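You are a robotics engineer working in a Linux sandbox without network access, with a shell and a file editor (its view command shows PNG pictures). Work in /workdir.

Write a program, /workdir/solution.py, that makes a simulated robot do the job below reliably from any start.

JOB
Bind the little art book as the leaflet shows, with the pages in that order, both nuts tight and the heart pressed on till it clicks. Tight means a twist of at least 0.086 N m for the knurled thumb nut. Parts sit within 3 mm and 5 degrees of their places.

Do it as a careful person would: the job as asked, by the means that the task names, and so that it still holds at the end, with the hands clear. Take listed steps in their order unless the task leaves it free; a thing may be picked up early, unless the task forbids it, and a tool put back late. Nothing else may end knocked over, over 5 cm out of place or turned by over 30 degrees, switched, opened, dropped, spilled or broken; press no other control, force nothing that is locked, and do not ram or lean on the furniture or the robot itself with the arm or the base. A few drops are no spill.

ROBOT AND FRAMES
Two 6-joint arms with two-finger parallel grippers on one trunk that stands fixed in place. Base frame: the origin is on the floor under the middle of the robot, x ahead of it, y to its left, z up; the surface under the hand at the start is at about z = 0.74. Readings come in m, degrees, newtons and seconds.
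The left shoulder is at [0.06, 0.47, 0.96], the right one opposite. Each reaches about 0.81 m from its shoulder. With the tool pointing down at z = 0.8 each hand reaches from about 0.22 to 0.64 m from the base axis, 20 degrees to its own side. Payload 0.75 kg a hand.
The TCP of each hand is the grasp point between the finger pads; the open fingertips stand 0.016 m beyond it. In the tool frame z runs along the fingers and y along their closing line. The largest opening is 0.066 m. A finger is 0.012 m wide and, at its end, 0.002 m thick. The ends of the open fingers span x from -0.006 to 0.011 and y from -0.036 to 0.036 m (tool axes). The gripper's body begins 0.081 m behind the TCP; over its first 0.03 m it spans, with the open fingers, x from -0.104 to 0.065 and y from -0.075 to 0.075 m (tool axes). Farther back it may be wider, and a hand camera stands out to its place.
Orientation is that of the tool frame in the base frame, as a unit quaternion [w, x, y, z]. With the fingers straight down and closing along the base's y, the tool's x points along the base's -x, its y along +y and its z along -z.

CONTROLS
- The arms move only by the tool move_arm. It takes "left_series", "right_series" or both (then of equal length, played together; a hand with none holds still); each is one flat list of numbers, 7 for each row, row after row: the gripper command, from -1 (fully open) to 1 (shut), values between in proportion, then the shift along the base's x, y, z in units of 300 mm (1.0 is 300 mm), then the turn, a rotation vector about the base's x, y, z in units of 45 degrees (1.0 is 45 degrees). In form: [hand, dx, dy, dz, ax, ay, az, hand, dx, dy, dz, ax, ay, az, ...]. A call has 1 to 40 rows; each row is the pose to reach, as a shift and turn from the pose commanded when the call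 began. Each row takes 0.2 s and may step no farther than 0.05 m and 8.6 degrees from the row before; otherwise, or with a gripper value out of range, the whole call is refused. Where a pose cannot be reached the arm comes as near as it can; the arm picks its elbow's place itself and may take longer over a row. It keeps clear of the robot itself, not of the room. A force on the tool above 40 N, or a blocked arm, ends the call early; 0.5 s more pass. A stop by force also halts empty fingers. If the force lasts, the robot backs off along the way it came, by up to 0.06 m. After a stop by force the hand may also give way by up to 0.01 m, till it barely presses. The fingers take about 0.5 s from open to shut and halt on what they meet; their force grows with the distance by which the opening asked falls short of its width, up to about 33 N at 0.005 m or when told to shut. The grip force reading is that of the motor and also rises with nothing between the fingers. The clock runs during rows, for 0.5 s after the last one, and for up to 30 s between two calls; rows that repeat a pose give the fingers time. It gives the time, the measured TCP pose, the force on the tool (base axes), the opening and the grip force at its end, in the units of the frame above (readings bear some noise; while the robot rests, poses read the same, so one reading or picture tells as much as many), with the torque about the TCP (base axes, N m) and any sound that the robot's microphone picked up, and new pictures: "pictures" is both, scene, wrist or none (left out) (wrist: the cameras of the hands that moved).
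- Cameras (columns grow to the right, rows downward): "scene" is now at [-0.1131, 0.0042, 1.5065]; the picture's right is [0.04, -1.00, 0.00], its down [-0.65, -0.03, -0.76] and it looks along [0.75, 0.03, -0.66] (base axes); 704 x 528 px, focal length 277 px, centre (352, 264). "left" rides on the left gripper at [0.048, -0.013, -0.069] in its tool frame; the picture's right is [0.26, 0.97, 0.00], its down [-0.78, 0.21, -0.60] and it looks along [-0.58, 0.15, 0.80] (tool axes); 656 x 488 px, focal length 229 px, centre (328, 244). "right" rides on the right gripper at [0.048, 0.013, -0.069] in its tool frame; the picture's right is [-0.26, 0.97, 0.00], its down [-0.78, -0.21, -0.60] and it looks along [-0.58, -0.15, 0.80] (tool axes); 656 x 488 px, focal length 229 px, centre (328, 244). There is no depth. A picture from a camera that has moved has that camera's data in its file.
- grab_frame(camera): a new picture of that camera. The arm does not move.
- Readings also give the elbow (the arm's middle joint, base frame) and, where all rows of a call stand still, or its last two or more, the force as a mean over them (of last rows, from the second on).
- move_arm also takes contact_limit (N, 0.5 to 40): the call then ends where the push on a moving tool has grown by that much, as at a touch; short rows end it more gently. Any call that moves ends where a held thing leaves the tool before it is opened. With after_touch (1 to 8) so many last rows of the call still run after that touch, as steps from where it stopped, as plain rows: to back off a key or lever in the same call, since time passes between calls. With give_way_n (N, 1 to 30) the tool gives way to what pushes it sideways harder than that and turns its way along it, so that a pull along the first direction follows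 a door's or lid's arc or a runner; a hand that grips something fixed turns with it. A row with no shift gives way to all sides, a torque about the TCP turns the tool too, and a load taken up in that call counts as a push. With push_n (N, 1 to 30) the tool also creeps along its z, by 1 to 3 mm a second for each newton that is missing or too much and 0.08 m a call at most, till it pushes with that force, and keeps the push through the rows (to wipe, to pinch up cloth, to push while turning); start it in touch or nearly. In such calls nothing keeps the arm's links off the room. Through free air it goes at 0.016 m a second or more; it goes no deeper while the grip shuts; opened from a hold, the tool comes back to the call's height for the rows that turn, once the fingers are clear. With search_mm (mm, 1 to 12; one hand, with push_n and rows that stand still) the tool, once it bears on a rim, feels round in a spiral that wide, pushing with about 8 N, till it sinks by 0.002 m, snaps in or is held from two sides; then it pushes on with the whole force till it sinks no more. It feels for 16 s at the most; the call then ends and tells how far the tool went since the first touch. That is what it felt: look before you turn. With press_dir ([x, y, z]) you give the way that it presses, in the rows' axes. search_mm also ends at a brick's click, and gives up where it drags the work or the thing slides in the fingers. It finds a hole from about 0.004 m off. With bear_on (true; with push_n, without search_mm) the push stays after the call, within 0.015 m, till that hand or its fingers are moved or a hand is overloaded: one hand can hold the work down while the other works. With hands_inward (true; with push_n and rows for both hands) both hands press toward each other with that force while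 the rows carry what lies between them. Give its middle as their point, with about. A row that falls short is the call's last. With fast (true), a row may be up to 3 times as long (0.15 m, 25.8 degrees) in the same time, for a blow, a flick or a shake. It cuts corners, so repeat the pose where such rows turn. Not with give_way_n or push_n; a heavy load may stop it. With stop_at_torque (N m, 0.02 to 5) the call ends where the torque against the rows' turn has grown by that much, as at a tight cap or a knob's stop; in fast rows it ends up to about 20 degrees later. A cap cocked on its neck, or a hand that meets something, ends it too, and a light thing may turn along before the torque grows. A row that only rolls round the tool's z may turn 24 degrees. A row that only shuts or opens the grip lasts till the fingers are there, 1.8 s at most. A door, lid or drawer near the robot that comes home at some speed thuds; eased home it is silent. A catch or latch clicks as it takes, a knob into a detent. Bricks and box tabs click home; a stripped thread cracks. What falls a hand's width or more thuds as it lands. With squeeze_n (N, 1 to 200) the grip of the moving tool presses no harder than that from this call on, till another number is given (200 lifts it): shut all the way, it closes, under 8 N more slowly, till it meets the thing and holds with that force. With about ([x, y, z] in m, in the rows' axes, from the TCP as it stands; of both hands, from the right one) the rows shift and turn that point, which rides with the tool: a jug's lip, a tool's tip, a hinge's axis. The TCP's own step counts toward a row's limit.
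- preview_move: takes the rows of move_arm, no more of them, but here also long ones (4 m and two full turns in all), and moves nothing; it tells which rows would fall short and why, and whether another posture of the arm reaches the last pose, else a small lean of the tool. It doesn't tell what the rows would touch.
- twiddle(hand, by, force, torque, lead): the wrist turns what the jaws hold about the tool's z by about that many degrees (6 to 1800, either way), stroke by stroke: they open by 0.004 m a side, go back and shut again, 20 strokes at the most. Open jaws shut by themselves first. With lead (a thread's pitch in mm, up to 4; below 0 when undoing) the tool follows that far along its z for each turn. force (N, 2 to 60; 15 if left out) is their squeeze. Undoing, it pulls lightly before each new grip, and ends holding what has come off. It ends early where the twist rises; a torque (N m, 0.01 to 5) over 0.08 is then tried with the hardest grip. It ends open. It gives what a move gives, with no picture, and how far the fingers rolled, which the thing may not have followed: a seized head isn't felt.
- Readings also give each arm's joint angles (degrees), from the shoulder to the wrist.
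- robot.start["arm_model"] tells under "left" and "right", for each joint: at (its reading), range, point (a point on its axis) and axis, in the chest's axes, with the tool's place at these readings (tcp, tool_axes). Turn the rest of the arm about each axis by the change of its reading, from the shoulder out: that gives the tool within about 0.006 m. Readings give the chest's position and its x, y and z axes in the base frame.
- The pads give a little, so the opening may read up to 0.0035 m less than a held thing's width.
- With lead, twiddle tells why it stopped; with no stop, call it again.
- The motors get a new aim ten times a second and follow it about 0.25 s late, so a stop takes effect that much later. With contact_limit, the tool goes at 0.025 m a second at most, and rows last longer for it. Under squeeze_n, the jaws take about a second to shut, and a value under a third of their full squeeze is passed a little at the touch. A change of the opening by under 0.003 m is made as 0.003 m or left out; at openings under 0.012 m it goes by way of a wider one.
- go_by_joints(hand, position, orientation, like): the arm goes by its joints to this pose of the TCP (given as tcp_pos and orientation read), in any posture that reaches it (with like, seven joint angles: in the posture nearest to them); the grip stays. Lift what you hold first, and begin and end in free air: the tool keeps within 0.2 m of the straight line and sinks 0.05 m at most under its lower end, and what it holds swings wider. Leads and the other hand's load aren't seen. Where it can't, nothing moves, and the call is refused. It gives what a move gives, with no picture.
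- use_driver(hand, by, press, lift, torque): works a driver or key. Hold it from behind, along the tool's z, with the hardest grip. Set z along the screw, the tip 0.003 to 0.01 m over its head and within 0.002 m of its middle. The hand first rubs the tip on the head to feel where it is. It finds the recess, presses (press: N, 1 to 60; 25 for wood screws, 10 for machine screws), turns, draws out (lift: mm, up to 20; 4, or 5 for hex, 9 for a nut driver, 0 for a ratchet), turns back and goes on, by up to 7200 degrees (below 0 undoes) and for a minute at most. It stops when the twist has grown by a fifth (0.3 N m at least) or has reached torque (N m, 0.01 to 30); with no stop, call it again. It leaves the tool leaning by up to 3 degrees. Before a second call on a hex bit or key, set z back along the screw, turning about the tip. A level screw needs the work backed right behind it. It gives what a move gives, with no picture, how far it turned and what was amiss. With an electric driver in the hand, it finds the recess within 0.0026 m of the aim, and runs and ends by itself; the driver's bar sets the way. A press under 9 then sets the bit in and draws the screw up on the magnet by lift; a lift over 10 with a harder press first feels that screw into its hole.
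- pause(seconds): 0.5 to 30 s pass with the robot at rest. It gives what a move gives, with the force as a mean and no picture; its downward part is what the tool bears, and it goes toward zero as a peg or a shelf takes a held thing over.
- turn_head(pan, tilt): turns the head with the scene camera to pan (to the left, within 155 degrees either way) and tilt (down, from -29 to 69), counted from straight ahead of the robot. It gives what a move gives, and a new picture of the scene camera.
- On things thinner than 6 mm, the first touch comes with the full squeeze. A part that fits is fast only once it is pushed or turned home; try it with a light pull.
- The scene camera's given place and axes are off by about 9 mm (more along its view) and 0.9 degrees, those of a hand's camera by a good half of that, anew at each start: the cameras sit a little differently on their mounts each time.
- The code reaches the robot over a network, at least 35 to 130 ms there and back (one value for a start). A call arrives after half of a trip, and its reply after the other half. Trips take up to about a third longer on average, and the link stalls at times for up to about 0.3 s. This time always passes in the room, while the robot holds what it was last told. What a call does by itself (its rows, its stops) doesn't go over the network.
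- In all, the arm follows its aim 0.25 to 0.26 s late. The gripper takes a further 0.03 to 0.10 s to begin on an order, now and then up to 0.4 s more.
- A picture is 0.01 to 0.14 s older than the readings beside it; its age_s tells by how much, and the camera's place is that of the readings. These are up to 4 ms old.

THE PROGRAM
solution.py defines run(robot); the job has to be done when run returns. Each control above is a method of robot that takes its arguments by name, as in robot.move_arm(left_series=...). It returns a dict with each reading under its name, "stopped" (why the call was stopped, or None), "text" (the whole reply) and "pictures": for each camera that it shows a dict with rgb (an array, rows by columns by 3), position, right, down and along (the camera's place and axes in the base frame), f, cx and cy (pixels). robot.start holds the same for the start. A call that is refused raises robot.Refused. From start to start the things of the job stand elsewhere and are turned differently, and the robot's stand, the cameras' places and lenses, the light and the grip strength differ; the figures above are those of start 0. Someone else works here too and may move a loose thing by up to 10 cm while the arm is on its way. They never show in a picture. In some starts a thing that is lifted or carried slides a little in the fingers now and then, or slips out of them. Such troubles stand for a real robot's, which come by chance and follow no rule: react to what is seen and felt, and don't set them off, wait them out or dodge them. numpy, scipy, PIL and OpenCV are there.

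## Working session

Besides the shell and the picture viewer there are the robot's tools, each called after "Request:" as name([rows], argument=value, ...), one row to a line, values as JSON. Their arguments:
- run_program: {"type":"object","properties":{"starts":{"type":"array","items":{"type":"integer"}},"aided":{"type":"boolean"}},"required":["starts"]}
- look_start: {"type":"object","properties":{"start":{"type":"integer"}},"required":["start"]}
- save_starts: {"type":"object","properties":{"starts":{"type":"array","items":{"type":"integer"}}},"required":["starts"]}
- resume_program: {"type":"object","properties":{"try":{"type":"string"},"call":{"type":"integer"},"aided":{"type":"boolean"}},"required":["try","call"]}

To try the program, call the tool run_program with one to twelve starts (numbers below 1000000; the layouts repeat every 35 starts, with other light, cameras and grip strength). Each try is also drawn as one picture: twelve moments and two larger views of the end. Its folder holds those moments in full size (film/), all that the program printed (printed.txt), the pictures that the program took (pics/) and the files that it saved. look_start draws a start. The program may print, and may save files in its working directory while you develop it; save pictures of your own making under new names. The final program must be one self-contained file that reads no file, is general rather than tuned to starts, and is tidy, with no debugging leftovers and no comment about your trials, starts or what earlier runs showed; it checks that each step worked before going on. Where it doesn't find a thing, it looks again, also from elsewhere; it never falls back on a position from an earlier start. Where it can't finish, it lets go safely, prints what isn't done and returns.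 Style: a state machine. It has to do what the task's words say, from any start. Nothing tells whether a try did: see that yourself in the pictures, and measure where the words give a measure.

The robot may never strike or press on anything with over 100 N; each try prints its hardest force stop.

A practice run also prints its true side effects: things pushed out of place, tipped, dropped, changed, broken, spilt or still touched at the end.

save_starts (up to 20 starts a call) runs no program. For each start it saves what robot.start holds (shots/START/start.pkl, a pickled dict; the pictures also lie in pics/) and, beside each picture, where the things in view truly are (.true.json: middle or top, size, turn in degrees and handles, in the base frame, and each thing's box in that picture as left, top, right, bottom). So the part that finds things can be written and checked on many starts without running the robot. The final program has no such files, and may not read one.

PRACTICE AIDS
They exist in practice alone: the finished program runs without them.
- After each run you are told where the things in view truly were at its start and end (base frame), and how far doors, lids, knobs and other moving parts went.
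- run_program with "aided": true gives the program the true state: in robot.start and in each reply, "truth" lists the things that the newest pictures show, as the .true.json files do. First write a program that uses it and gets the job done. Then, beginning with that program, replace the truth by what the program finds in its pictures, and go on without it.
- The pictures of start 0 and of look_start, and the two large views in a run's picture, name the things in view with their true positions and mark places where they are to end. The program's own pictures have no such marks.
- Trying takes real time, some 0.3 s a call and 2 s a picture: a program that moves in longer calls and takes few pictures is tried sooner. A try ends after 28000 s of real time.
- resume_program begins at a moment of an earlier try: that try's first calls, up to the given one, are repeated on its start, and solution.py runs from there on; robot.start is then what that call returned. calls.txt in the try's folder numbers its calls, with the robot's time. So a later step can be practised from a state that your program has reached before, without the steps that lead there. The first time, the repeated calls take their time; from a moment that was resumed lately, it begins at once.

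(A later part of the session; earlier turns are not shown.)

```bash
cd /workdir; cat src/a_core.py src/b_parts.py
```

```text
"""Bind the art book: stack pages, spacers and front cover on the posts, screw on the nuts, press on the heart."""

import contextlib
import functools
import itertools
from dataclasses import dataclass, replace
from enum import Enum, auto

import cv2
import numpy as np
from scipy.ndimage import gaussian_filter1d, map_coordinates
from scipy.spatial.transform import Rotation

np.set_printoptions(linewidth=200, suppress=True)  #DEV
MM = 0.001
DEG = np.pi / 180


def log(*a):  #DEV
    with open("notes.txt", "a") as f:  #DEV
        print(*[np.round(x, 2) if isinstance(x, (np.ndarray, float, np.floating)) else x for x in a], file=f)  #DEV


class Setback(Exception):
    """A step has not worked; the state machine decides how to go on."""


# ---------------------------------------------------------------------------------------------
# Poses, as 4 x 4 matrices
# ---------------------------------------------------------------------------------------------

def shift(x=0.0, y=0.0, z=0.0):
    pose = np.eye(4)
    pose[:3, 3] = x, y, z
    return pose


def turn(axis, angle):
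    i, j = {"x": (1, 2), "y": (2, 0), "z": (0, 1)}[axis]
    pose = np.eye(4)
    pose[i, i] = pose[j, j] = np.cos(angle)
    pose[j, i], pose[i, j] = np.sin(angle), -np.sin(angle)
    return pose


def rigid(position, rotation):
    pose = shift(*position)
    pose[:3, :3] = rotation
    return pose


def nudge(step):
    """The pose for a shift (step[:3]) and a rotation vector (step[3:])."""
    return rigid(step[:3], cv2.Rodrigues(np.array(step[3:], float))[0])


def inverse(pose):
    return rigid(-pose[:3, 3] @ pose[:3, :3], pose[:3, :3].T)


def apply(pose, points):
    return np.asarray(points) @ pose[:3, :3].T + pose[:3, 3]


def gap(start, end):
    """Shift and rotation vector from one pose to another, in the axes that both are given in."""
    rotation = Rotation.from_matrix(end[:3, :3] @ start[:3, :3].T)
    return np.r_[end[:3, 3] - start[:3, 3], rotation.as_rotvec()]


def moved(pose, step):
    """The pose after a step as gap gives it."""
    return rigid(pose[:3, 3] + step[:3], nudge(step)[:3, :3] @ pose[:3, :3])


def level(x, y, z, yaw):
    return shift(x, y, z) @ turn("z", yaw)


def yaw_of(pose):
    return np.arctan2(pose[1, 0], pose[0, 0])


def levelled(pose):
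    return level(*pose[:3, 3], yaw_of(pose))


def wrap(angle):
    return (angle + np.pi) % (2 * np.pi) - np.pi


def distance(a, b):
    """Distance of two poses as seen from above."""
    return np.hypot(*(a[:2, 3] - b[:2, 3]))


def pointing(yaw, lean=0.0):
    """A tool that points down. At yaw 0 its camera is on the robot's side; a lean about the
    closing line takes the wrist toward the camera's side."""
    return turn("z", yaw) @ turn("y", np.pi - lean)


# ---------------------------------------------------------------------------------------------
# The arms
# ---------------------------------------------------------------------------------------------

UPPER_ARM = np.array([0.06, 0.0, 0.3])
FOREARM, HAND = 0.3, 0.1998
WRIST_REACH = 0.595
FULL_OPENING, ROLL_RANGE = 0.066, 158 * DEG
FINGERTIP, PAD_WIDTH = np.array([3.4, 0.0, 16.3]) * MM, 13 * MM
LINK_MASSES = 0.8, 0.7, 0.9
# A joint trails its aim by sag + sense * friction; both grow with the joint's load (deg, deg / N m).
SAG = np.array([[0, -0.146, 0.457, 0.016, 0, 0], [0, -0.139, -0.3, -0.67, -0.24, 0]]) * DEG
COMPLIANCE = np.array([1.2, 0.22, 0.27, 1.0, 0.35, 7.0]) * DEG
FRICTION = np.array([[0.18, 0.104, 0.2, 0.05, 0.05, 0.3], [0, 0.081, 0.053, 0.34, 0.39, 0]]) * DEG


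def pose_read(reply, side):
    w, x, y, z = reply[side + "_orientation"]
    return rigid(reply[side + "_tcp_pos"], Rotation.from_quat([x, y, z, w]).as_matrix())


def camera_given(picture):
    axes = np.array([picture["right"], picture["down"], picture["along"]]).T
    return rigid(picture["position"], Rotation.from_matrix(axes).as_matrix())


class Arm:
    """One arm: its kinematics, the flaws of its readings, and moves that make up for friction."""

    # The flaws are what the readings do not show: joint zeros, the shoulder's pose, the camera's mount.
    spread = np.r_[[3 * DEG] * 6, [6 * MM] * 3, [0.5 * DEG] * 3, [5 * MM] * 3, [0.5 * DEG] * 3]

    def __init__(self, robot, side):
        self.robot, self.side = robot, side
        self.sign = 1 if side == "left" else -1
        model = robot.start["arm_model"][side]
        self.shoulder = np.round(np.add(robot.start["chest position"], model["point"][1]), 3)
        self.limits = np.delete(model["range"], 2, axis=0).T * DEG
        self.mount = rigid(
            np.array([47.8, -12.7 * self.sign, -69.4]) * MM,
            Rotation.from_matrix([[0.2559 * self.sign, -0.7756, -0.5772],
                                  [0.9667, 0.2053 * self.sign, 0.1528 * self.sign],
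                                  [0.0, -0.5969, 0.8022]]).as_matrix())
        self.flaws = np.zeros(18)
        self.grip, self.clicks = -1.0, 0
        self.extra_lag = {1: np.zeros(6), -1: np.zeros(6)}
        self.note(robot.start)
        self.lose_aim()

    # Kinematics

    def chain(self, q):
        """The frames of the six joints for the ideal arm; the last one is the tool's."""
        base = shift(*self.shoulder) @ turn("z", -self.sign * q[0])
        upper = base @ turn("y", q[1])
        elbow = upper @ shift(*UPPER_ARM) @ turn("y", q[2])
        fore = elbow @ shift(z=FOREARM) @ turn("z", -self.sign * q[3])
        wrist = fore @ turn("y", q[4])
        return base, upper, elbow, fore, wrist, wrist @ shift(z=HAND) @ turn("z", -self.sign * q[5])

    def ideal_joints(self, tool):
        wrist = tool[:3, 3] - HAND * tool[:3, 2] - self.shoulder
        span, upper = np.linalg.norm(wrist), np.linalg.norm(UPPER_ARM)
        kink = np.arctan2(UPPER_ARM[0], UPPER_ARM[2])
        bend = np.arccos(np.clip((span**2 - upper**2 - FOREARM**2) / (2 * upper * FOREARM), -1, 1))
        pan = np.arctan2(wrist[1], wrist[0])
        lift = (np.arccos(wrist[2] / span) - kink
                - np.arctan2(FOREARM * np.sin(bend), upper + FOREARM * np.cos(bend)))
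        rest = (turn("z", pan) @ turn("y", lift + bend + kink))[:3, :3].T @ tool[:3, :3]
        return np.array([-self.sign * pan, lift, bend + kink,
                         -self.sign * np.arctan2(rest[1, 2], rest[0, 2]),
                         np.arccos(np.clip(rest[2, 2], -1, 1)),
                         -self.sign * np.arctan2(rest[2, 1], -rest[2, 0])])

    def footing(self, flaws):
        return shift(*self.shoulder) @ nudge(flaws[6:12]) @ shift(*-self.shoulder)

    def tool_at(self, q, flaws=None):
        """Where the tool truly is when the joints read q."""
        flaws = self.flaws if flaws is None else flaws
        return self.footing(flaws) @ self.chain(q + flaws[:6])[-1]

    def camera_in_tool(self):
        return moved(self.mount, self.flaws[12:])

    def camera_at(self, q, flaws):
        return self.tool_at(q, flaws) @ moved(self.mount, flaws[12:])

    def joints_for(self, tool):
        """The joint readings that truly put the tool there."""
        return self.ideal_joints(inverse(self.footing(self.flaws)) @ tool) - self.flaws[:6]

    def spare(self, tool):
        """How much reach is left at that pose; negative where the arm cannot get there."""
        q = self.joints_for(tool)
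        margins = np.minimum(q - self.limits[0], self.limits[1] - q)
        if np.delete(margins, 1).min() < 4 * DEG:
            return -1.0
        wrist = apply(inverse(self.footing(self.flaws)) @ tool, [0, 0, -HAND])
        return min(WRIST_REACH - np.linalg.norm(wrist - self.shoulder),
                   WRIST_REACH - np.linalg.norm(self.chain(q)[3][:3, 3] - self.shoulder) + 6 * MM,
                   0.3 * (margins[1] - 0.7 * DEG), 0.2 * (q[4] - 9 * DEG))

    def outward(self, tool):
        """The level direction from the shoulder to the wrist."""
        way = (apply(tool, [0, 0, -HAND]) - self.shoulder) * [1, 1, 0]
        return way / np.linalg.norm(way)

    def drawn_in(self, tool):
        """That pose, moved toward the shoulder if it lies a little out of reach."""
        return shift(*self.outward(tool) * 1.3 * np.clip(self.spare(tool), -0.1, 0)) @ tool

    @property
    def tool(self):
        return self.tool_at(self.joints)

    def torques(self, frames, point, weight):
        """What a weight at a point does about each joint's axis."""
        axes = [frame[:3, 1] if k in (1, 2, 4) else -self.sign * frame[:3, 2] for k, frame in enumerate(frames)]
        return (axes * np.cross(point - np.array(frames)[:, :3, 3], [0, 0, -weight])).sum(1)

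    def lag(self, q, sense):
        """How far each joint's aim has to lie beyond q while the joint runs in that sense."""
        frames = self.chain(q)
        _, shoulder, elbow, wrist, *_ = (frame[:3, 3] for frame in frames)
        centres = (shoulder + elbow) / 2, (elbow + wrist) / 2, apply(frames[4], [0, 0, 0.08])
        load = sum(self.torques(frames, centre, 9.81 * mass) * (np.arange(6) < joints)
                   for mass, centre, joints in zip(LINK_MASSES, centres, (2, 3, 5)))
        extra = ((1 + sense) * self.extra_lag[1] + (1 - sense) * self.extra_lag[-1]) / 2
        return SAG[0] + SAG[1] * load + sense * (FRICTION[0] + FRICTION[1] * abs(load)) + extra

    # Moves

    def note(self, reply):
        """Take in a reply. Joint angles and tool pose are both rounded, so they are fitted together."""
        self.reply = reply
        q = np.delete(reply[self.side + "_joint angles"], 2) * DEG
        here, rounding = self.chain(q)[-1], np.array([0.1 * MM] * 3 + [0.115 * DEG] * 3)
        slopes = np.array([gap(here, self.chain(q + 1e-4 * unit)[-1]) / 1e-4 / rounding for unit in np.eye(6)]).T
        miss = gap(here, pose_read(reply, self.side)) / rounding
        self.joints = q + np.linalg.solve(slopes.T @ slopes + np.eye(6) / (0.1 * DEG) ** 2, slopes.T @ miss)
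        self.opening = reply[self.side + "_grip_width"]
        self.force = np.array(reply[self.side + "_force"])  #DEV
        self.clicks += "click" in reply["text"].lower()
        if [l for l in reply["text"].split("\n") if "sound" in l.lower() or "click" in l or "thud" in l]:  #DEV
            log("  SOUND", [l for l in reply["text"].split("\n") if not l.startswith(("left", "right", "chest", "head", "t:"))], [k for k in reply if not k.startswith(("left", "right"))])  #DEV
        return reply

    def lose_aim(self):
        """Rows count from the motors' last aim. After a stop it can only be estimated."""
        self.sense, self.preload, self.aim_known = np.zeros(6), 0.0, False
        self.aim = self.chain(self.joints + self.lag(self.joints, self.sense))[-1]

    def take_aim(self):
        """Give the arm an absolute aim at its present place, so that later rows have a known origin."""
        self.lose_aim()
        self.aim_known = True
        x, y, z, w = Rotation.from_matrix(self.aim[:3, :3]).as_quat().tolist()
        self.note(self.robot.go_by_joints(hand=self.side, position=self.aim[:3, 3].tolist(), orientation=[w, x, y, z]))

    def play(self, aims, **options):
        """Play aims (poses of the ideal arm) as rows. Returns whether they ran without a stop on torque."""
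        for first in range(0, len(aims), 40):
            rows = []
            for aim in aims[first:first + 40]:
                step = gap(self.aim, aim) / ([0.3] * 3 + [45 * DEG] * 3)
                rows += [float(self.grip), *np.round(step, 7).tolist()]
            self.note(self.robot.move_arm(**{self.side + "_series": rows}, **options))
            self.aim = aim
            stopped = self.reply["stopped"] or "out of reach" in self.reply["text"] and "out of reach"
            if stopped:
                log("   STOPPED", stopped, [line for line in self.reply["text"].split("\n") if "reach" in line])  #DEV
                self.lose_aim()
                if "torque grew" in stopped:
                    return False
                raise Setback("a move was cut short: " + stopped)
        return True

    def line(self, start, end, shares):
        """Poses on the straight way between two others; the tool turns as the joints take it."""
        first, last = self.joints_for(start), self.joints_for(end)
        return [rigid(start[:3, 3] + share * (end - start)[:3, 3], self.tool_at(first + share * (last - first))[:3, :3])
                for share in shares]

    def glide(self, *goals, speed=0.12):
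        """Take the tool along straight lines through true poses; good to a millimetre or two."""
        aims, here, self.preload = [self.aim], self.tool, 0.0
        q = start = last = self.joints
        for goal in goals:
            way, change = (goal - here)[:3, 3], self.joints_for(goal) - self.joints_for(here)
            rows = int(max(np.linalg.norm(way) / (0.2 * speed), abs(change).max() / (6 * DEG))) + 2
            for pose in self.line(here, goal, (1 - np.cos(np.linspace(0, np.pi, rows + 1)[1:])) / 2):
                q = self.joints_for(pose)
                running = abs(q - last) > 0.05 * DEG
                self.sense, last = np.where(running, np.sign(q - last), self.sense), np.where(running, q, last)
                origin = aims[-1]
                step = gap(origin, self.chain(q + self.lag(q, self.sense))[-1])
                pieces = int(max(np.linalg.norm(step[:3]) / 0.045, np.linalg.norm(step[3:]) / (8 * DEG))) + 1
                aims += [moved(origin, step * (k + 1) / pieces) for k in range(pieces)]
            here = goal
        self.play(aims[1:])
        miss = np.clip(q - self.joints, -0.4 * DEG, 0.4 * DEG) * (abs(q - start) > 0.5 * DEG)
        for sense, extra in self.extra_lag.items():
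            extra += 0.15 * miss * (self.sense == sense)

    def rise(self, height):
        self.glide(self.drawn_in(shift(z=height) @ self.tool), speed=0.07)

    def creep(self, step):
        """Shift the aim without turning it. The motors follow that far more finely than a turn,
        provided that the joints already run in that sense."""
        ideal = self.chain(self.joints)[-1]
        probes = [self.ideal_joints(shift(*unit * MM) @ ideal) for unit in np.eye(3)]
        slopes = np.array([self.tool_at(q)[:3, 3] - self.tool[:3, 3] for q in probes]).T / MM
        before = self.joints
        self.play([shift(*np.linalg.solve(slopes, step)) @ self.aim])
        self.sense = np.where(abs(self.joints - before) > 0.15 * DEG, np.sign(self.joints - before), self.sense)

    def approach(self, tool):
        """Axes (outward, sideways, up) for coming down to a pose, and how steep the way has to be
        for the shoulder and the forearm's roll to run as they will in a descent after it."""
        outward = self.outward(tool)
        axes = np.array([outward, np.cross([0, 0, 1], outward), [0, 0, 1]])
        above = shift(*np.array([2, 0, 20]) * MM @ axes) @ tool
        out, side, up = (self.joints_for(above) - self.joints_for(shift(*-axis * MM) @ above) for axis in axes)
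        axes[1] *= 1 if side[3] * up[3] > 0 else -1
        return axes, np.clip(1.3 * out[1] / max(-up[1], 1e-5), 1.5, 30)

    def home_in(self, goal, held, tolerance, tries=3):
        """Bring the frame `held` (given in the tool) onto goal. It comes down from one side, so that
        no joint has to reverse on the way or in a descent after it. Returns the sideways miss."""
        tool = goal @ inverse(held)
        axes, steepness = self.approach(tool)
        slant = np.array([min(1, 4 / steepness), 0.8, min(4, steepness)]) * MM
        for left in reversed(range(tries)):
            self.glide(*(shift(*(lead * slant + [0, 0, rise * MM]) @ axes) @ tool for lead, rise in ((6.5, 11), (3, 7))),
                       speed=0.06)
            if left and abs(gap(self.tool @ held, goal)[5]) > tolerance / (50 * MM):
                continue
            for lead, rise in (1.5, 4.5), (0.7, 2.5), (0.35, 1), *[(0.25, -0.25 * min(4, steepness))] * 2:
                miss = axes @ gap(self.tool @ held, goal)[:3]
                step = np.minimum(miss + lead * slant + [0, 0, rise * MM], 0)
                step[0] = max(step[0], step[2] / steepness)
                log("      home", lead, miss * 1000)  #DEV
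                if step[2] < -0.6 * MM:
                    self.creep(step @ axes)
            miss = np.hypot(*gap(self.tool @ held, goal)[:2])
            log("    homed", self.side, round(steepness, 1), axes @ gap(self.tool @ held, goal)[:3] * 1000, gap(self.tool @ held, goal)[3:] / DEG)  #DEV
            if miss < tolerance:
                break
        return miss

    def sink(self, depth, stride=5 * MM):
        """Go straight down by depth, or till something bears the hand. Returns what is left of the way."""
        goal = self.tool[2, 3] - depth
        while (left := self.tool[2, 3] - goal) > 0.5 * MM and self.preload < 3 * MM:
            step = min(left, stride)
            self.creep([0, 0, -step])
            self.preload = max(0.0, self.preload + step - left + self.tool[2, 3] - goal)
        return self.tool[2, 3] - goal

    def ease(self):
        """Take back a push, so that the hand stays where it is when it lets go."""
        if self.preload > 1.5 * MM:
            self.creep([0, 0, self.preload])
        self.preload = 0.0

    def wiggle(self, angle):
        """Roll the wrist to and fro, all else staying as it is."""
        height = self.tool[2, 3]
        self.play([self.aim @ turn("z", share * angle) for share in (1, 1, 0, -1, -1, 0, 1, 1, 0, -1, -1, 0)])
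        self.preload = min(2 * MM, max(0.0, self.preload + self.tool[2, 3] - height))

    def bear_down(self, force, depth=0.0):
        """Push straight down with about that force on what the tool rests on, or will within depth."""
        q = self.joints_for(shift(z=-depth) @ self.tool)
        frames = self.chain(q + self.flaws[:6])
        self.sense, self.preload = np.zeros(6), 0.0
        q += self.lag(q, self.sense) + COMPLIANCE * self.torques(frames, frames[-1][:3, 3], force)
        step = gap(self.aim, self.chain(q)[-1])
        rows = int(np.linalg.norm(step[:3]) / (3 * MM)) + 1
        self.play([moved(self.aim, step * (k + 1) / rows) for k in range(rows)])

    @property
    def twist(self):
        """The torque against screwing in, with the wrist's own friction."""
        return -np.dot(self.reply[self.side + "_ft_torque"], pose_read(self.reply, self.side)[:3, 2])

    def wound_back(self, tool):
        """That pose with the wrist rolled back as far as it goes, ready to screw something in."""
        return tool @ turn("z", self.sign * self.joints_for(tool)[5] - ROLL_RANGE)

    @property
    def roll_left(self):
        return ROLL_RANGE + self.sign * self.joints[5]

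    def roll(self, angle, step, **options):
        """Roll the wrist as for screwing in. Returns whether it ran without a stop on torque."""
        rolls = np.linspace(0, angle, int(angle / step) + 2)[1:]
        return self.play([self.aim @ turn("z", roll) for roll in rolls], **options)

    def set_opening(self, opening):
        self.grip = float(np.clip(1 - 2 * opening / FULL_OPENING, -1, 1))
        self.play([self.aim] * 2)

    def squeeze(self, force):
        self.grip = 1.0
        self.play([self.aim] * 2, squeeze_n=force)

    def grips(self, width):
        return self.grip == 1 and -4 * MM < self.opening - width < 2.5 * MM

    def release(self):
        self.set_opening(self.opening + 14 * MM)
# ---------------------------------------------------------------------------------------------
# The parts
# ---------------------------------------------------------------------------------------------

TABLE_TOP, MAT_TOP, RAIL_TOP = 0.74, 0.746, 0.753
POSTS = np.array([[-36.0, 0.0, 0.0], [36.0, 0.0, 0.0]]) * MM
PAGE_ORDER = "blue", "purple", "pink", "orange", "yellow", "green", "red"

# Colours and their shades as multiples of the mat's grey, and how much their brightness varies.
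PALETTE = {
    "blue": (0.78, 1.27, 1.92, 0.3), "purple": (1.04, 0.62, 1.36, 0.3), "pink": (2.22, 1.13, 1.59, 0.3),
    "orange": (2.01, 1.11, 0.48, 0.3), "yellow": (2.2, 1.89, 0.61, 0.25), "green": (0.74, 1.3, 0.68, 0.3),
    "red": (1.74, 0.53, 0.48, 0.3), "white": (2.15, 2.08, 1.93, 0.25), "dark": (0.55, 0.55, 0.56, 0.2),
    "crimson": (1.8, 0.4, 0.78, 0.3), "deep crimson": (0.65, 0.1, 0.24, 0.35), "pale pink": (1.95, 1.45, 1.65, 0.25),
    "brass": (1.3, 0.97, 0.29, 0.3), "dull brass": (0.48, 0.34, 0.07, 0.4), "bright brass": (2.4, 2.2, 1.2, 0.12),
    "umber": (0.2, 0.13, 0.04, 0.3),
    "mat": (1.0, 1.0, 1.0, 0.2), "wood": (1.62, 1.33, 0.93, 0.25), "black": (0.2, 0.2, 0.2, 0.3),
}


def circle(x, radius, corners):
    angles = np.linspace(0, 2 * np.pi, corners, endpoint=False)
    return np.c_[x + radius * np.cos(angles), radius * np.sin(angles)]


class Shape:
    """A flat part, from the outlines of its top face in mm; its frame lies in that face.
    A board is seen by its top face, a chunky part by its whole silhouette."""

    def __init__(self, rim, thickness, holes=(), symmetry=1, chunky=False):
        self.thickness, self.symmetry, self.chunky = thickness * MM, symmetry, chunky
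        self.outlines = [np.array(rim) * MM] + [hole[::-1] * MM for hole in holes]
        self.middle = np.r_[(self.outlines[0].min(0) + self.outlines[0].max(0)) / 2, 0]
        self.size = np.ptp(self.outlines[0], axis=0)
        points, tangents = [], []
        for outline in self.outlines:
            for start, side in zip(outline, np.roll(outline, -1, axis=0) - outline):
                count = int(np.linalg.norm(side) / (4.5 * MM)) + 1
                points += [np.r_[start + side * (k + 0.5) / count, 0] for k in range(count)]
                tangents += [np.r_[side / np.linalg.norm(side), 0]] * count
        self.points, self.tangents = np.array(points), np.array(tangents)

    def contour(self, eye):
        """Points of the outline as seen from eye, their tangents, and the depth of the side face below them."""
        if not self.chunky:
            return self.points, self.tangents, self.thickness
        facing = (np.cross(self.tangents, [0, 0, 1]) * (eye - self.points)).sum(1) > 0
        return self.points - np.outer(facing, [0, 0, self.thickness]), self.tangents, 0.0


class Pins:
    """Upright round pins, with their tips in the plane of the frame."""

    def __init__(self, tips, radius, length):
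        self.tips, self.radius, self.length = tips, radius, length

    def contour(self, eye):
        points, tangents = [], []
        for tip in self.tips:
            bearing = np.arctan2(*(tip - eye)[1::-1])
            for angle in np.linspace(-90, 90, 9) * DEG:
                rim = shift(*tip) @ turn("z", bearing + angle) @ shift(self.radius, 0, -0.4 * MM)
                points, tangents = points + [rim[:3, 3]], tangents + [rim[:3, 1]]
                for depth in np.linspace(0, self.length, 5)[1:] if abs(angle) > 89 * DEG else ():
                    points, tangents = points + [rim[:3, 3] - [0, 0, depth]], tangents + [[0, 0, -np.sign(angle)]]
        return np.array(points), np.array(tangents), 0.0


def rectangle(width):
    """A board's rim. Its origin is between the two holes, with x along the spine and y toward it."""
    return [[-55, 9 - width], [55, 9 - width], [55, 9], [-55, 9]]


def heart_outline():
    t = -np.radians(np.r_[15:165:10, 180, 205:355:10])
    return np.c_[16 * np.sin(t) ** 3, 13 * np.cos(t) - 5 * np.cos(2 * t) - 2 * np.cos(3 * t) - np.cos(4 * t)] * 30 / 32


HOLES = circle(-36, 3.25, 8), circle(36, 3.25, 8)
PAGE = Shape(rectangle(58), 2.5, HOLES)
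SPACER = Shape(rectangle(18), 4.0, HOLES, symmetry=2)
FRONT_COVER = Shape(rectangle(58), 4.0)
BACK_COVER = Shape(rectangle(58), 6.0, chunky=True)
NUT = Shape(circle(0, 10.4, 32), 11.5, symmetry=12, chunky=True)
HEART = Shape(heart_outline(), 10.5, chunky=True)
BOARDS = PAGE, SPACER, FRONT_COVER
POST_HEIGHT = 55 * MM
STUD = np.array([0.0, -28.0, 4.0]) * MM
HEART_SEAT = shift(*STUD[:2], HEART.thickness)


def lattice(xs, ys, zs):
    return np.array(list(itertools.product(xs, ys, zs)), float) * MM


ORNAMENTS = [lattice((20 * side, 50 * side), (-45, -15), [3]) for side in (-1, 1)]

# What tells a part from its likes and from itself turned round: points of it, their colours, and
# how well these have to match.
MARKS = {
    PAGE: (lattice((-37, -35, 35, 37), (-1, 1), [0]), ("dark",), 0.15),
    SPACER: (lattice((-37, -35, 35, 37), (-1, 1), [0]), ("dark",), 0.05),
    FRONT_COVER: (lattice([*range(-48, -16, 3), *range(17, 49, 3)], (-31, -29, -27), [0]), ("white", "wood", "mat"), 0.3),
    BACK_COVER: (lattice((-36, 36), [0], range(15, 55, 2)), ("brass",), 0.2),
    NUT: (lattice((-8, -4, 4, 8), (-6, 6), (-2, -8)), ("brass",), 0.2),
    HEART: (lattice((-8, -4, 4, 8), (-2, 2, 6), [0]), ("crimson", "pink"), 0.3),
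}


@dataclass(eq=False)
class Part:
    """A part and where it was last seen; it is lost while that is in doubt."""
    name: str
    shape: Shape
    colours: tuple
    pose: np.ndarray = None
    lost: bool = True
    on_posts: bool = False

    @property
    def middle(self):
        return apply(self.pose, self.shape.middle)

    def corners(self):
        """The corners of the body in its own frame."""
        return np.array([[x, y, z] for x, y in self.shape.outlines[0] for z in (0, -self.shape.thickness)])

    def underside(self):
        """Points all over the part's bottom face, in its own frame."""
        rim = self.shape.points - self.shape.middle
        return np.concatenate([rim, rim / 2]) + self.shape.middle - [0, 0, self.shape.thickness]
```

```bash
cd /workdir; cat src/c_vision.py src/d_room.py
```

```text
# ---------------------------------------------------------------------------------------------
# Seeing
# ---------------------------------------------------------------------------------------------

# Two convex pieces of a finger in the tool's frame (mm), y counted outward from its pad.
FINGER_PIECES = (
    [[-3, 0, 16.3], [9.8, 0, 16.3], [8.2, 6, 11.2], [-23, 6, -54.5], [5.5, 4, -34.5], [24, 28, -53.5], [-35, 24, -71]],
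    [[-11, 5.5, 0], [27, 20, -48], [28.5, 26, -47.5], [29, 8, -50.5], [26.5, 26, -54], [-9, 6, -66], [18, 27, -68.5],
     [-12, 5, -80], [-38, 40, -98.5]])


def likeness(colours, names):
    """For colours relative to the mat: the odds that they show one of these entries of the palette.
    White and dark parts differ from the mat in brightness alone; for them it is a measure that
    rises by about 1 at their edge, in light and shade alike."""
    if names == ("white",):
        return np.log(np.clip(colours.min(-1), 0.55, 2.5)) / 0.9
    if names == ("dark",):
        greyness = np.clip(1.6 - 5 * np.ptp(colours, axis=-1) / (colours.max(-1) + 0.15), 0, 1)
        return greyness * np.log(1.15 / np.clip(colours.max(-1), 0.3, 1.15)) / 0.45 - 0.3

    def traits(rgb):
        red, green, blue = np.moveaxis(np.log(np.asarray(rgb, np.float32) + 0.15), -1, 0)
        return red - green, blue - green, (red + green + blue) / 3

    seen, odds = traits(colours), {}
    for entry, (*rgb, spread) in PALETTE.items():
        misses = [(a - b) / s for a, b, s in zip(seen, traits(rgb), (0.12, 0.12, spread))]
        odds[entry] = (1 + sum(miss**2 for miss in misses) / 6) ** -4
    return sum(odds[entry] for entry in odds if entry.split()[-1] in names) / (sum(odds.values()) + 0.002)


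# How far off a guess at a pose may be, along and about the part's axes.
AT_REST = np.array([15 * MM, 15 * MM, 0.3 * MM, 0.002, 0.002, 0.2])
ANYHOW = np.array([10 * MM, 10 * MM, 4 * MM, 0.06, 0.06, 0.2])


class Head:
    """The scene camera; its flaws are a shift and a turn."""

    spread = np.r_[[30 * MM] * 3, [3 * DEG] * 3]

    def __init__(self):
        self.flaws = np.zeros(6)

    @staticmethod
    def camera_at(given, flaws):
        return moved(given, flaws)


class View:
    """A picture, with the head or arm that took it."""

    def __init__(self, picture, bearer):
        self.bearer, self.rgb = bearer, np.ascontiguousarray(picture["rgb"], np.uint8)
        self.focal, self.centre = picture["f"], np.array([picture["cx"], picture["cy"]]) - 0.5
        self.stance = camera_given(picture)
        if isinstance(bearer, Arm):
            self.stance, self.opening = bearer.ideal_joints(self.stance @ inverse(bearer.mount)), bearer.opening
        self.mask_fingers()

    def mask_fingers(self):
        self.clear = np.ones(self.rgb.shape[:2], np.uint8)
        if isinstance(self.bearer, Arm):
            mount = inverse(self.bearer.camera_in_tool())
            for piece, side in itertools.product(FINGER_PIECES, (1, -1)):
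                self.hide(apply(mount, (np.array(piece) * MM + [0, self.opening / 2, 0]) * [1, side, 1]), 5)

    @property
    def camera(self):
        return self.bearer.camera_at(self.stance, self.bearer.flaws)

    def pixels(self, points):
        """Project points that are given in the camera's frame."""
        return self.focal * points[..., :2] / np.maximum(points[..., 2:], 4 * MM) + self.centre

    def hide(self, corners, margin):
        """Mask a convex body, given by its corners in the camera's frame."""
        hull = cv2.convexHull(np.round(self.pixels(corners)).astype(np.int32))
        cv2.fillConvexPoly(self.clear, hull, 0)
        cv2.polylines(self.clear, [hull], True, 0, 2 * margin)

    def shows(self, points):
        """The share of some points in the room that are in clear sight."""
        seen = apply(inverse(self.camera), points)
        grid = np.clip(self.pixels(seen), -99, 9999).astype(np.float32)[None]
        return np.mean(cv2.remap(self.clear, grid, None, cv2.INTER_NEAREST)[0] * (seen[:, 2] > 20 * MM))

    def sample(self, pixels):
        """Colours relative to the mat at a grid of pixels, and whether these are in clear sight."""
        grid = np.clip(pixels, -99, 9999).astype(np.float32)
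        colours = cv2.remap(self.rgb, grid, None, cv2.INTER_CUBIC, borderMode=cv2.BORDER_REPLICATE)
        return colours / self.bearer.grey, cv2.remap(self.clear, grid, None, cv2.INTER_NEAREST) > 0


def mat_grey(views):
    """The colour of the mat in the pictures of one camera: the commonest grey on the table."""
    grid = np.stack(np.meshgrid(np.arange(0.3, 0.66, 0.004), np.arange(-0.3, 0.55, 0.004), MAT_TOP), -1)[:, :, 0]
    greys = []
    for view in views:
        view.bearer.grey = np.ones(3, np.float32)
        colours, clear = view.sample(view.pixels(apply(inverse(view.camera), grid)))
        top = colours.max(-1)
        greys.append(colours[clear & (top - colours.min(-1) < 0.22 * top) & (top > 65) & (top < 165)])
    return np.median(np.concatenate(greys), axis=0)


@dataclass
class Edges:
    """Points of a part, and for each a line in a picture on which it has been seen."""
    view: View
    points: np.ndarray
    pixels: np.ndarray
    normals: np.ndarray
    weights: np.ndarray
    expected: int

    def misses(self, seen):
        """The weighted misses in pixels, for the part at that pose in the camera's frame."""
        return ((self.view.pixels(apply(seen, self.points)) - self.pixels) * self.normals).sum(1) * self.weights


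def find_edges(view, part, pose, reach):
    """Search for a part's outline within reach pixels of where that pose puts it."""
    seen = inverse(view.camera) @ pose
    outline, tangents, depth = part.shape.contour(inverse(seen)[:3, 3])
    points = apply(seen, outline)
    pixels = view.pixels(points)
    along = view.pixels(apply(seen, outline + 0.1 * MM * tangents)) - pixels
    normals = np.c_[-along[:, 1], along[:, 0]] / (np.linalg.norm(along, axis=1, keepdims=True) + 1e-9)
    blur = max(1.2, reach / 5)
    step = blur / 3
    offsets = step * np.arange(-int(reach / step) - 7, int(reach / step) + 8)
    colours, clear = view.sample(pixels[:, None] + offsets[:, None] * normals[:, None])
    leaving = -7.5 * gaussian_filter1d(likeness(colours, part.colours), 3, axis=1, order=1)
    contrast = np.linalg.norm(gaussian_filter1d(colours, 1.2, axis=1, order=1), axis=2)
    clear = cv2.erode(clear.astype(np.uint8), np.ones((1, 9), np.uint8))
    score = np.maximum(leaving, 0) * contrast * clear
    rows, best = np.arange(len(points)), 7 + (score * np.exp(-(offsets / reach) ** 2 / 2))[:, 7:-7].argmax(1)
    before, peak, after = (score[rows, best + k] for k in (-1, 0, 1))
    found = (leaving[rows, best] > 0.35) & (np.minimum(before, after) > 0) & (peak > np.maximum(before, after))
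    offset = offsets[best] + step * (after - before) / np.maximum(2 * (2 * peak - before - after), 1e-9)
    # Where a side face shows beside the top face, the edge is less sure.
    flank = ((view.pixels(points - depth * seen[:3, 2]) - pixels) * normals).sum(1)
    weights = 1 / np.hypot(blur / 4, 0.6 * np.maximum(flank, 0))
    in_sight = (clear[:, len(offsets) // 2] > 0) & (points[:, 2] > 20 * MM)
    found &= points[:, 2] > 20 * MM
    return Edges(view, outline[found], (pixels + offset[:, None] * normals)[found], normals[found],
                 weights[found], in_sight.sum())


def adjust(misses, start, spread, rounds):
    """Robust least squares; spread tells how far the values may be from zero."""
    values = np.array(start, float)
    for _ in range(rounds):
        miss = misses(values)
        slopes = np.array([misses(values + 1e-5 * unit) - miss for unit in np.eye(len(values))]).T / 1e-5
        step = np.zeros(len(values))
        for scale in (4.0, 2.0, 2.0):
            trust = 1 / (1 + ((miss + slopes @ step) / scale) ** 2)
            covariance = np.linalg.inv((slopes.T * trust) @ slopes + np.diag(np.asarray(spread) ** -2.0))
            step = -covariance @ (slopes.T @ (trust * miss) + values / np.square(spread))
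        values += step
    return values


def slid(pose, step):
    """A pose after a shift (step[:2]) and a turn (step[2]) in its own plane."""
    return pose @ level(step[0], step[1], 0, step[2])


def calibrate(views, parts, reaches):
    """Fit the flaws of the arms and cameras, and the poses of parts at rest, to all the pictures."""
    bearers = list(dict.fromkeys(view.bearer for view in views))
    cuts = np.cumsum([len(bearer.flaws) for bearer in bearers])
    spread = np.concatenate([bearer.spread for bearer in bearers] + [[20 * MM, 20 * MM, 0.2]] * len(parts))
    for reach in reaches:
        found = {view: [(k, edges) for k, part in enumerate(parts)
                        for edges in [find_edges(view, part, part.pose, reach)] if len(edges.points) > 8]
                 for view in views}
        cameras = {}

        def unpack(values):
            *flaws, steps = np.split(values, cuts)
            return dict(zip(bearers, flaws)), [slid(p.pose, step) for p, step in zip(parts, steps.reshape(-1, 3))]

        def misses(values):
            flaws, poses = unpack(values)
            result = []
            for view, sightings in found.items():
                key = view, flaws[view.bearer].tobytes()
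                if key not in cameras:
                    cameras[key] = inverse(view.bearer.camera_at(view.stance, flaws[view.bearer]))
                result += [edges.misses(cameras[key] @ poses[k]) for k, edges in sightings]
            return np.concatenate(result)

        start = np.concatenate([bearer.flaws for bearer in bearers] + [np.zeros(3 * len(parts))])
        values = adjust(misses, start, spread, rounds=1)
        miss = misses(values)
        flaws, poses = unpack(values)
        for bearer in bearers:
            bearer.flaws = flaws[bearer]
        for part, pose in zip(parts, poses):
            part.pose = pose
        for view in views:
            view.mask_fingers()
    return miss


class Plan:
    """A level patch of the table seen from straight above, pieced together from several views."""

    def __init__(self, views, low, high, z, cell):
        self.low, self.z, self.cell = np.array(low[:2]), z, cell
        xs, ys = (np.arange(a, b, cell) for a, b in zip(low[:2], high[:2]))
        self.grid = np.stack(np.meshgrid(xs, ys, z), -1)[:, :, 0]
        total, weight = np.zeros(self.grid.shape, np.float32), np.zeros(self.grid.shape[:2], np.float32)
        for view in views:
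            camera = view.camera
            points = apply(inverse(camera), self.grid)
            colours, clear = view.sample(view.pixels(points))
            distances = np.linalg.norm(points, axis=2)
            share = clear * (points[..., 2] > 20 * MM) * ((camera[2, 3] - z) / distances**2 / 5) ** 4
            total, weight = total + colours * share[..., None], weight + share
        self.known = weight > 1e-5
        self.colours = (total / np.maximum(weight, 1e-9)[..., None]).astype(np.float32)

    def stamp(self, shape, yaw, radius):
        """The top face of a shape, turned by yaw about its middle, as a picture."""
        picture = np.zeros((2 * radius + 1, 2 * radius + 1), np.uint8)
        outlines = [((outline - shape.middle[:2]) @ turn("z", yaw)[:2, :2].T / self.cell + radius) * 16
                    for outline in shape.outlines]
        return cv2.fillPoly(picture, [np.round(outline).astype(np.int32) for outline in outlines], 1, shift=4)

    def within(self, shape, pose, margin):
        """The cells that lie in the box round a shape."""
        local = apply(inverse(pose), self.grid) - shape.middle
        return (abs(local[..., :2]) < shape.size / 2 + margin).all(-1)

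    def spot(self, part, count, taken):
        """The best places for a part, outside the cells that are taken: where its colour is
        inside its outline and not round it."""
        shape, known = part.shape, (self.known & ~taken).astype(np.float32)
        like = likeness(self.colours, part.colours).astype(np.float32) * known
        band = max(2, round(5 * MM / self.cell))
        radius = int(np.linalg.norm(shape.size) / 2 / self.cell) + band + 1
        disc = cv2.getStructuringElement(cv2.MORPH_ELLIPSE, (2 * band + 1,) * 2)
        best, best_yaw = np.full(like.shape, -1.0), np.zeros(like.shape)
        for yaw in np.arange(0, 2 * np.pi / shape.symmetry, max(6 * DEG, 3 / radius)):
            face = self.stamp(shape, yaw, radius)
            means, sight = [], 1.0
            for zone, enough in (face - cv2.erode(face, disc, iterations=2), 0.75), (cv2.dilate(face, disc) - face, 0.5):
                kernel = (zone / zone.sum()).astype(np.float32)
                alike, seen = (cv2.filter2D(a, -1, kernel, borderType=cv2.BORDER_CONSTANT) for a in (like, known))
                means.append(alike / np.maximum(seen, 0.05))
                sight = sight * np.minimum(seen / enough, 1) ** 2
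            score = (means[0] - means[1]) * sight
            best, best_yaw = np.maximum(best, score), np.where(score > best, yaw, best_yaw)
        places = []
        for _ in range(count):
            cell = np.unravel_index(best.argmax(), best.shape)
            pose = level(*self.grid[cell], best_yaw[cell]) @ shift(*-shape.middle)
            places.append((best[cell], pose))
            best[self.within(shape, pose, 0.4 * shape.size)] = -1
        return places


def fit(views, part, guess, spread, reaches=(8, 4, 2)):
    """Refine a part's pose; spread tells how far off the guess may be, along and about the part's
    axes. Also gives the number of edge points that agree, and their share of those in sight."""
    cameras, step = [inverse(view.camera) for view in views], np.zeros(6)
    for reach in reaches:
        found = [find_edges(view, part, guess @ nudge(step), reach) for view in views]

        def misses(trial):
            pose = guess @ nudge(trial)
            return np.concatenate([edges.misses(camera @ pose) for edges, camera in zip(found, cameras)])

        step = adjust(misses, step, spread, rounds=2)
    agreeing = np.sum(abs(misses(step)) < 2.5)
    return guess @ nudge(step), agreeing, agreeing / max(1, sum(edges.expected for edges in found))


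def marks_seen(views, part, pose):
    """How well a part's marks show at that pose, as a multiple of what is needed."""
    if part.on_posts and part.shape in (PAGE, SPACER):
        return 1.5 + np.cos(yaw_of(pose) - yaw_of(part.pose))  # The posts fill its holes.
    points, names, needed = MARKS[part.shape]
    samples = [view.sample(view.pixels(apply(inverse(view.camera) @ pose, points))[None]) for view in views]
    colours = np.concatenate([colours[clear] for colours, clear in samples])
    return likeness(colours, names).mean() / needed if len(colours) else 0.0


def right_way_round(views, part, pose):
    """A board's outline fits in two ways; its marks tell which is the true one."""
    turned = pose @ shift(*part.shape.middle) @ turn("z", np.pi) @ shift(*-part.shape.middle)
    two_ways = part.shape in (PAGE, FRONT_COVER, BACK_COVER) or part.on_posts
    return turned if two_ways and marks_seen(views, part, turned) > marks_seen(views, part, pose) else pose


def examine(views, part, guess):
    """The pose of a part that lies near a guess, or None if the pictures do not show it there."""
    middle = apply(guess, part.shape.middle)
    views = sorted((view for view in views if view.shows(middle[None])),
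                   key=lambda view: np.linalg.norm(view.camera[:3, 3] - middle))[:6]
    if not views:
        return None
    free = np.array([1, 1, 1, 1, 1, 1e-3 if part.shape is NUT else 1])
    pose = right_way_round(views, part, fit(views, part, guess, AT_REST * free, (14, 8, 5))[0])
    pose, count, share = fit(views, part, pose, ANYHOW * free, (6, 4, 2, 2))
    log("   examine", part.name, len(views), count, share, marks_seen(views, part, pose), pose[:3, 3] * 1000, Rotation.from_matrix(pose[:3, :3]).as_euler("xyz") / DEG)  #DEV
    sure = count >= 12 and share > 0.4 and marks_seen(views, part, pose) > 1
    return pose if sure and pose[2, 3] > TABLE_TOP else None
# ---------------------------------------------------------------------------------------------
# Room to move
# ---------------------------------------------------------------------------------------------

STAND_FRONT, STAND_TOP = 0.168, 0.83
BODY = np.array([[x, y, z] for z in (-75, -110, -160, -220) for x in np.linspace(-110, 70, 16)
                 for y in np.linspace(-80, 80, 15) if z == -75 or abs(y) == 80 or x in (-110, 70)]) * MM


@functools.lru_cache
def hand_points(opening, fineness=8):
    lines = [np.linspace(a, b, fineness) for piece in FINGER_PIECES for a, b in itertools.combinations(piece, 2)]
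    finger = np.concatenate(lines) * MM + [0, opening / 2, 0]
    return np.concatenate([finger, finger * [1, -1, 1], BODY])


def keeps_off_stand(arm, tool, opening):
    """The robot will not bring a hand, as it reckons it, close to its own stand."""
    if tool[0, 3] > 0.4:
        return True
    x, _, z = apply(arm.chain(arm.joints_for(tool))[-1], hand_points(opening)).T
    return not np.any((x < STAND_FRONT + 15 * MM) & (z < STAND_TOP + 15 * MM))


class Relief:
    """The heights of what is on the table, as a grid."""

    cell, low = 1.5 * MM, np.array([0.0, -0.7])

    def __init__(self, other=None):
        self.heights = np.full((700, 1100), TABLE_TOP, np.float32) if other is None else other.heights.copy()

    def cells(self, points):
        return np.clip(np.round((points[..., :2] - self.low) / self.cell), 0, [699, 1099]).astype(np.int32)

    def add(self, corners, margin, z=None):
        """Enter a convex body with a margin round it; it is as high as its highest corner."""
        hull = cv2.convexHull(self.cells(np.asarray(corners))[:, ::-1].copy())
        mask = cv2.fillConvexPoly(np.zeros(self.heights.shape, np.uint8), hull, 1)
        cv2.polylines(mask, [hull], True, 1, max(1, round(2 * margin / self.cell)))
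        np.maximum(self.heights, np.max(corners, axis=0)[2] if z is None else z, out=self.heights, where=mask > 0)

    def clearance(self, points):
        rows, columns = self.cells(points).T
        return (points[:, 2] - self.heights[rows, columns]).min()
```

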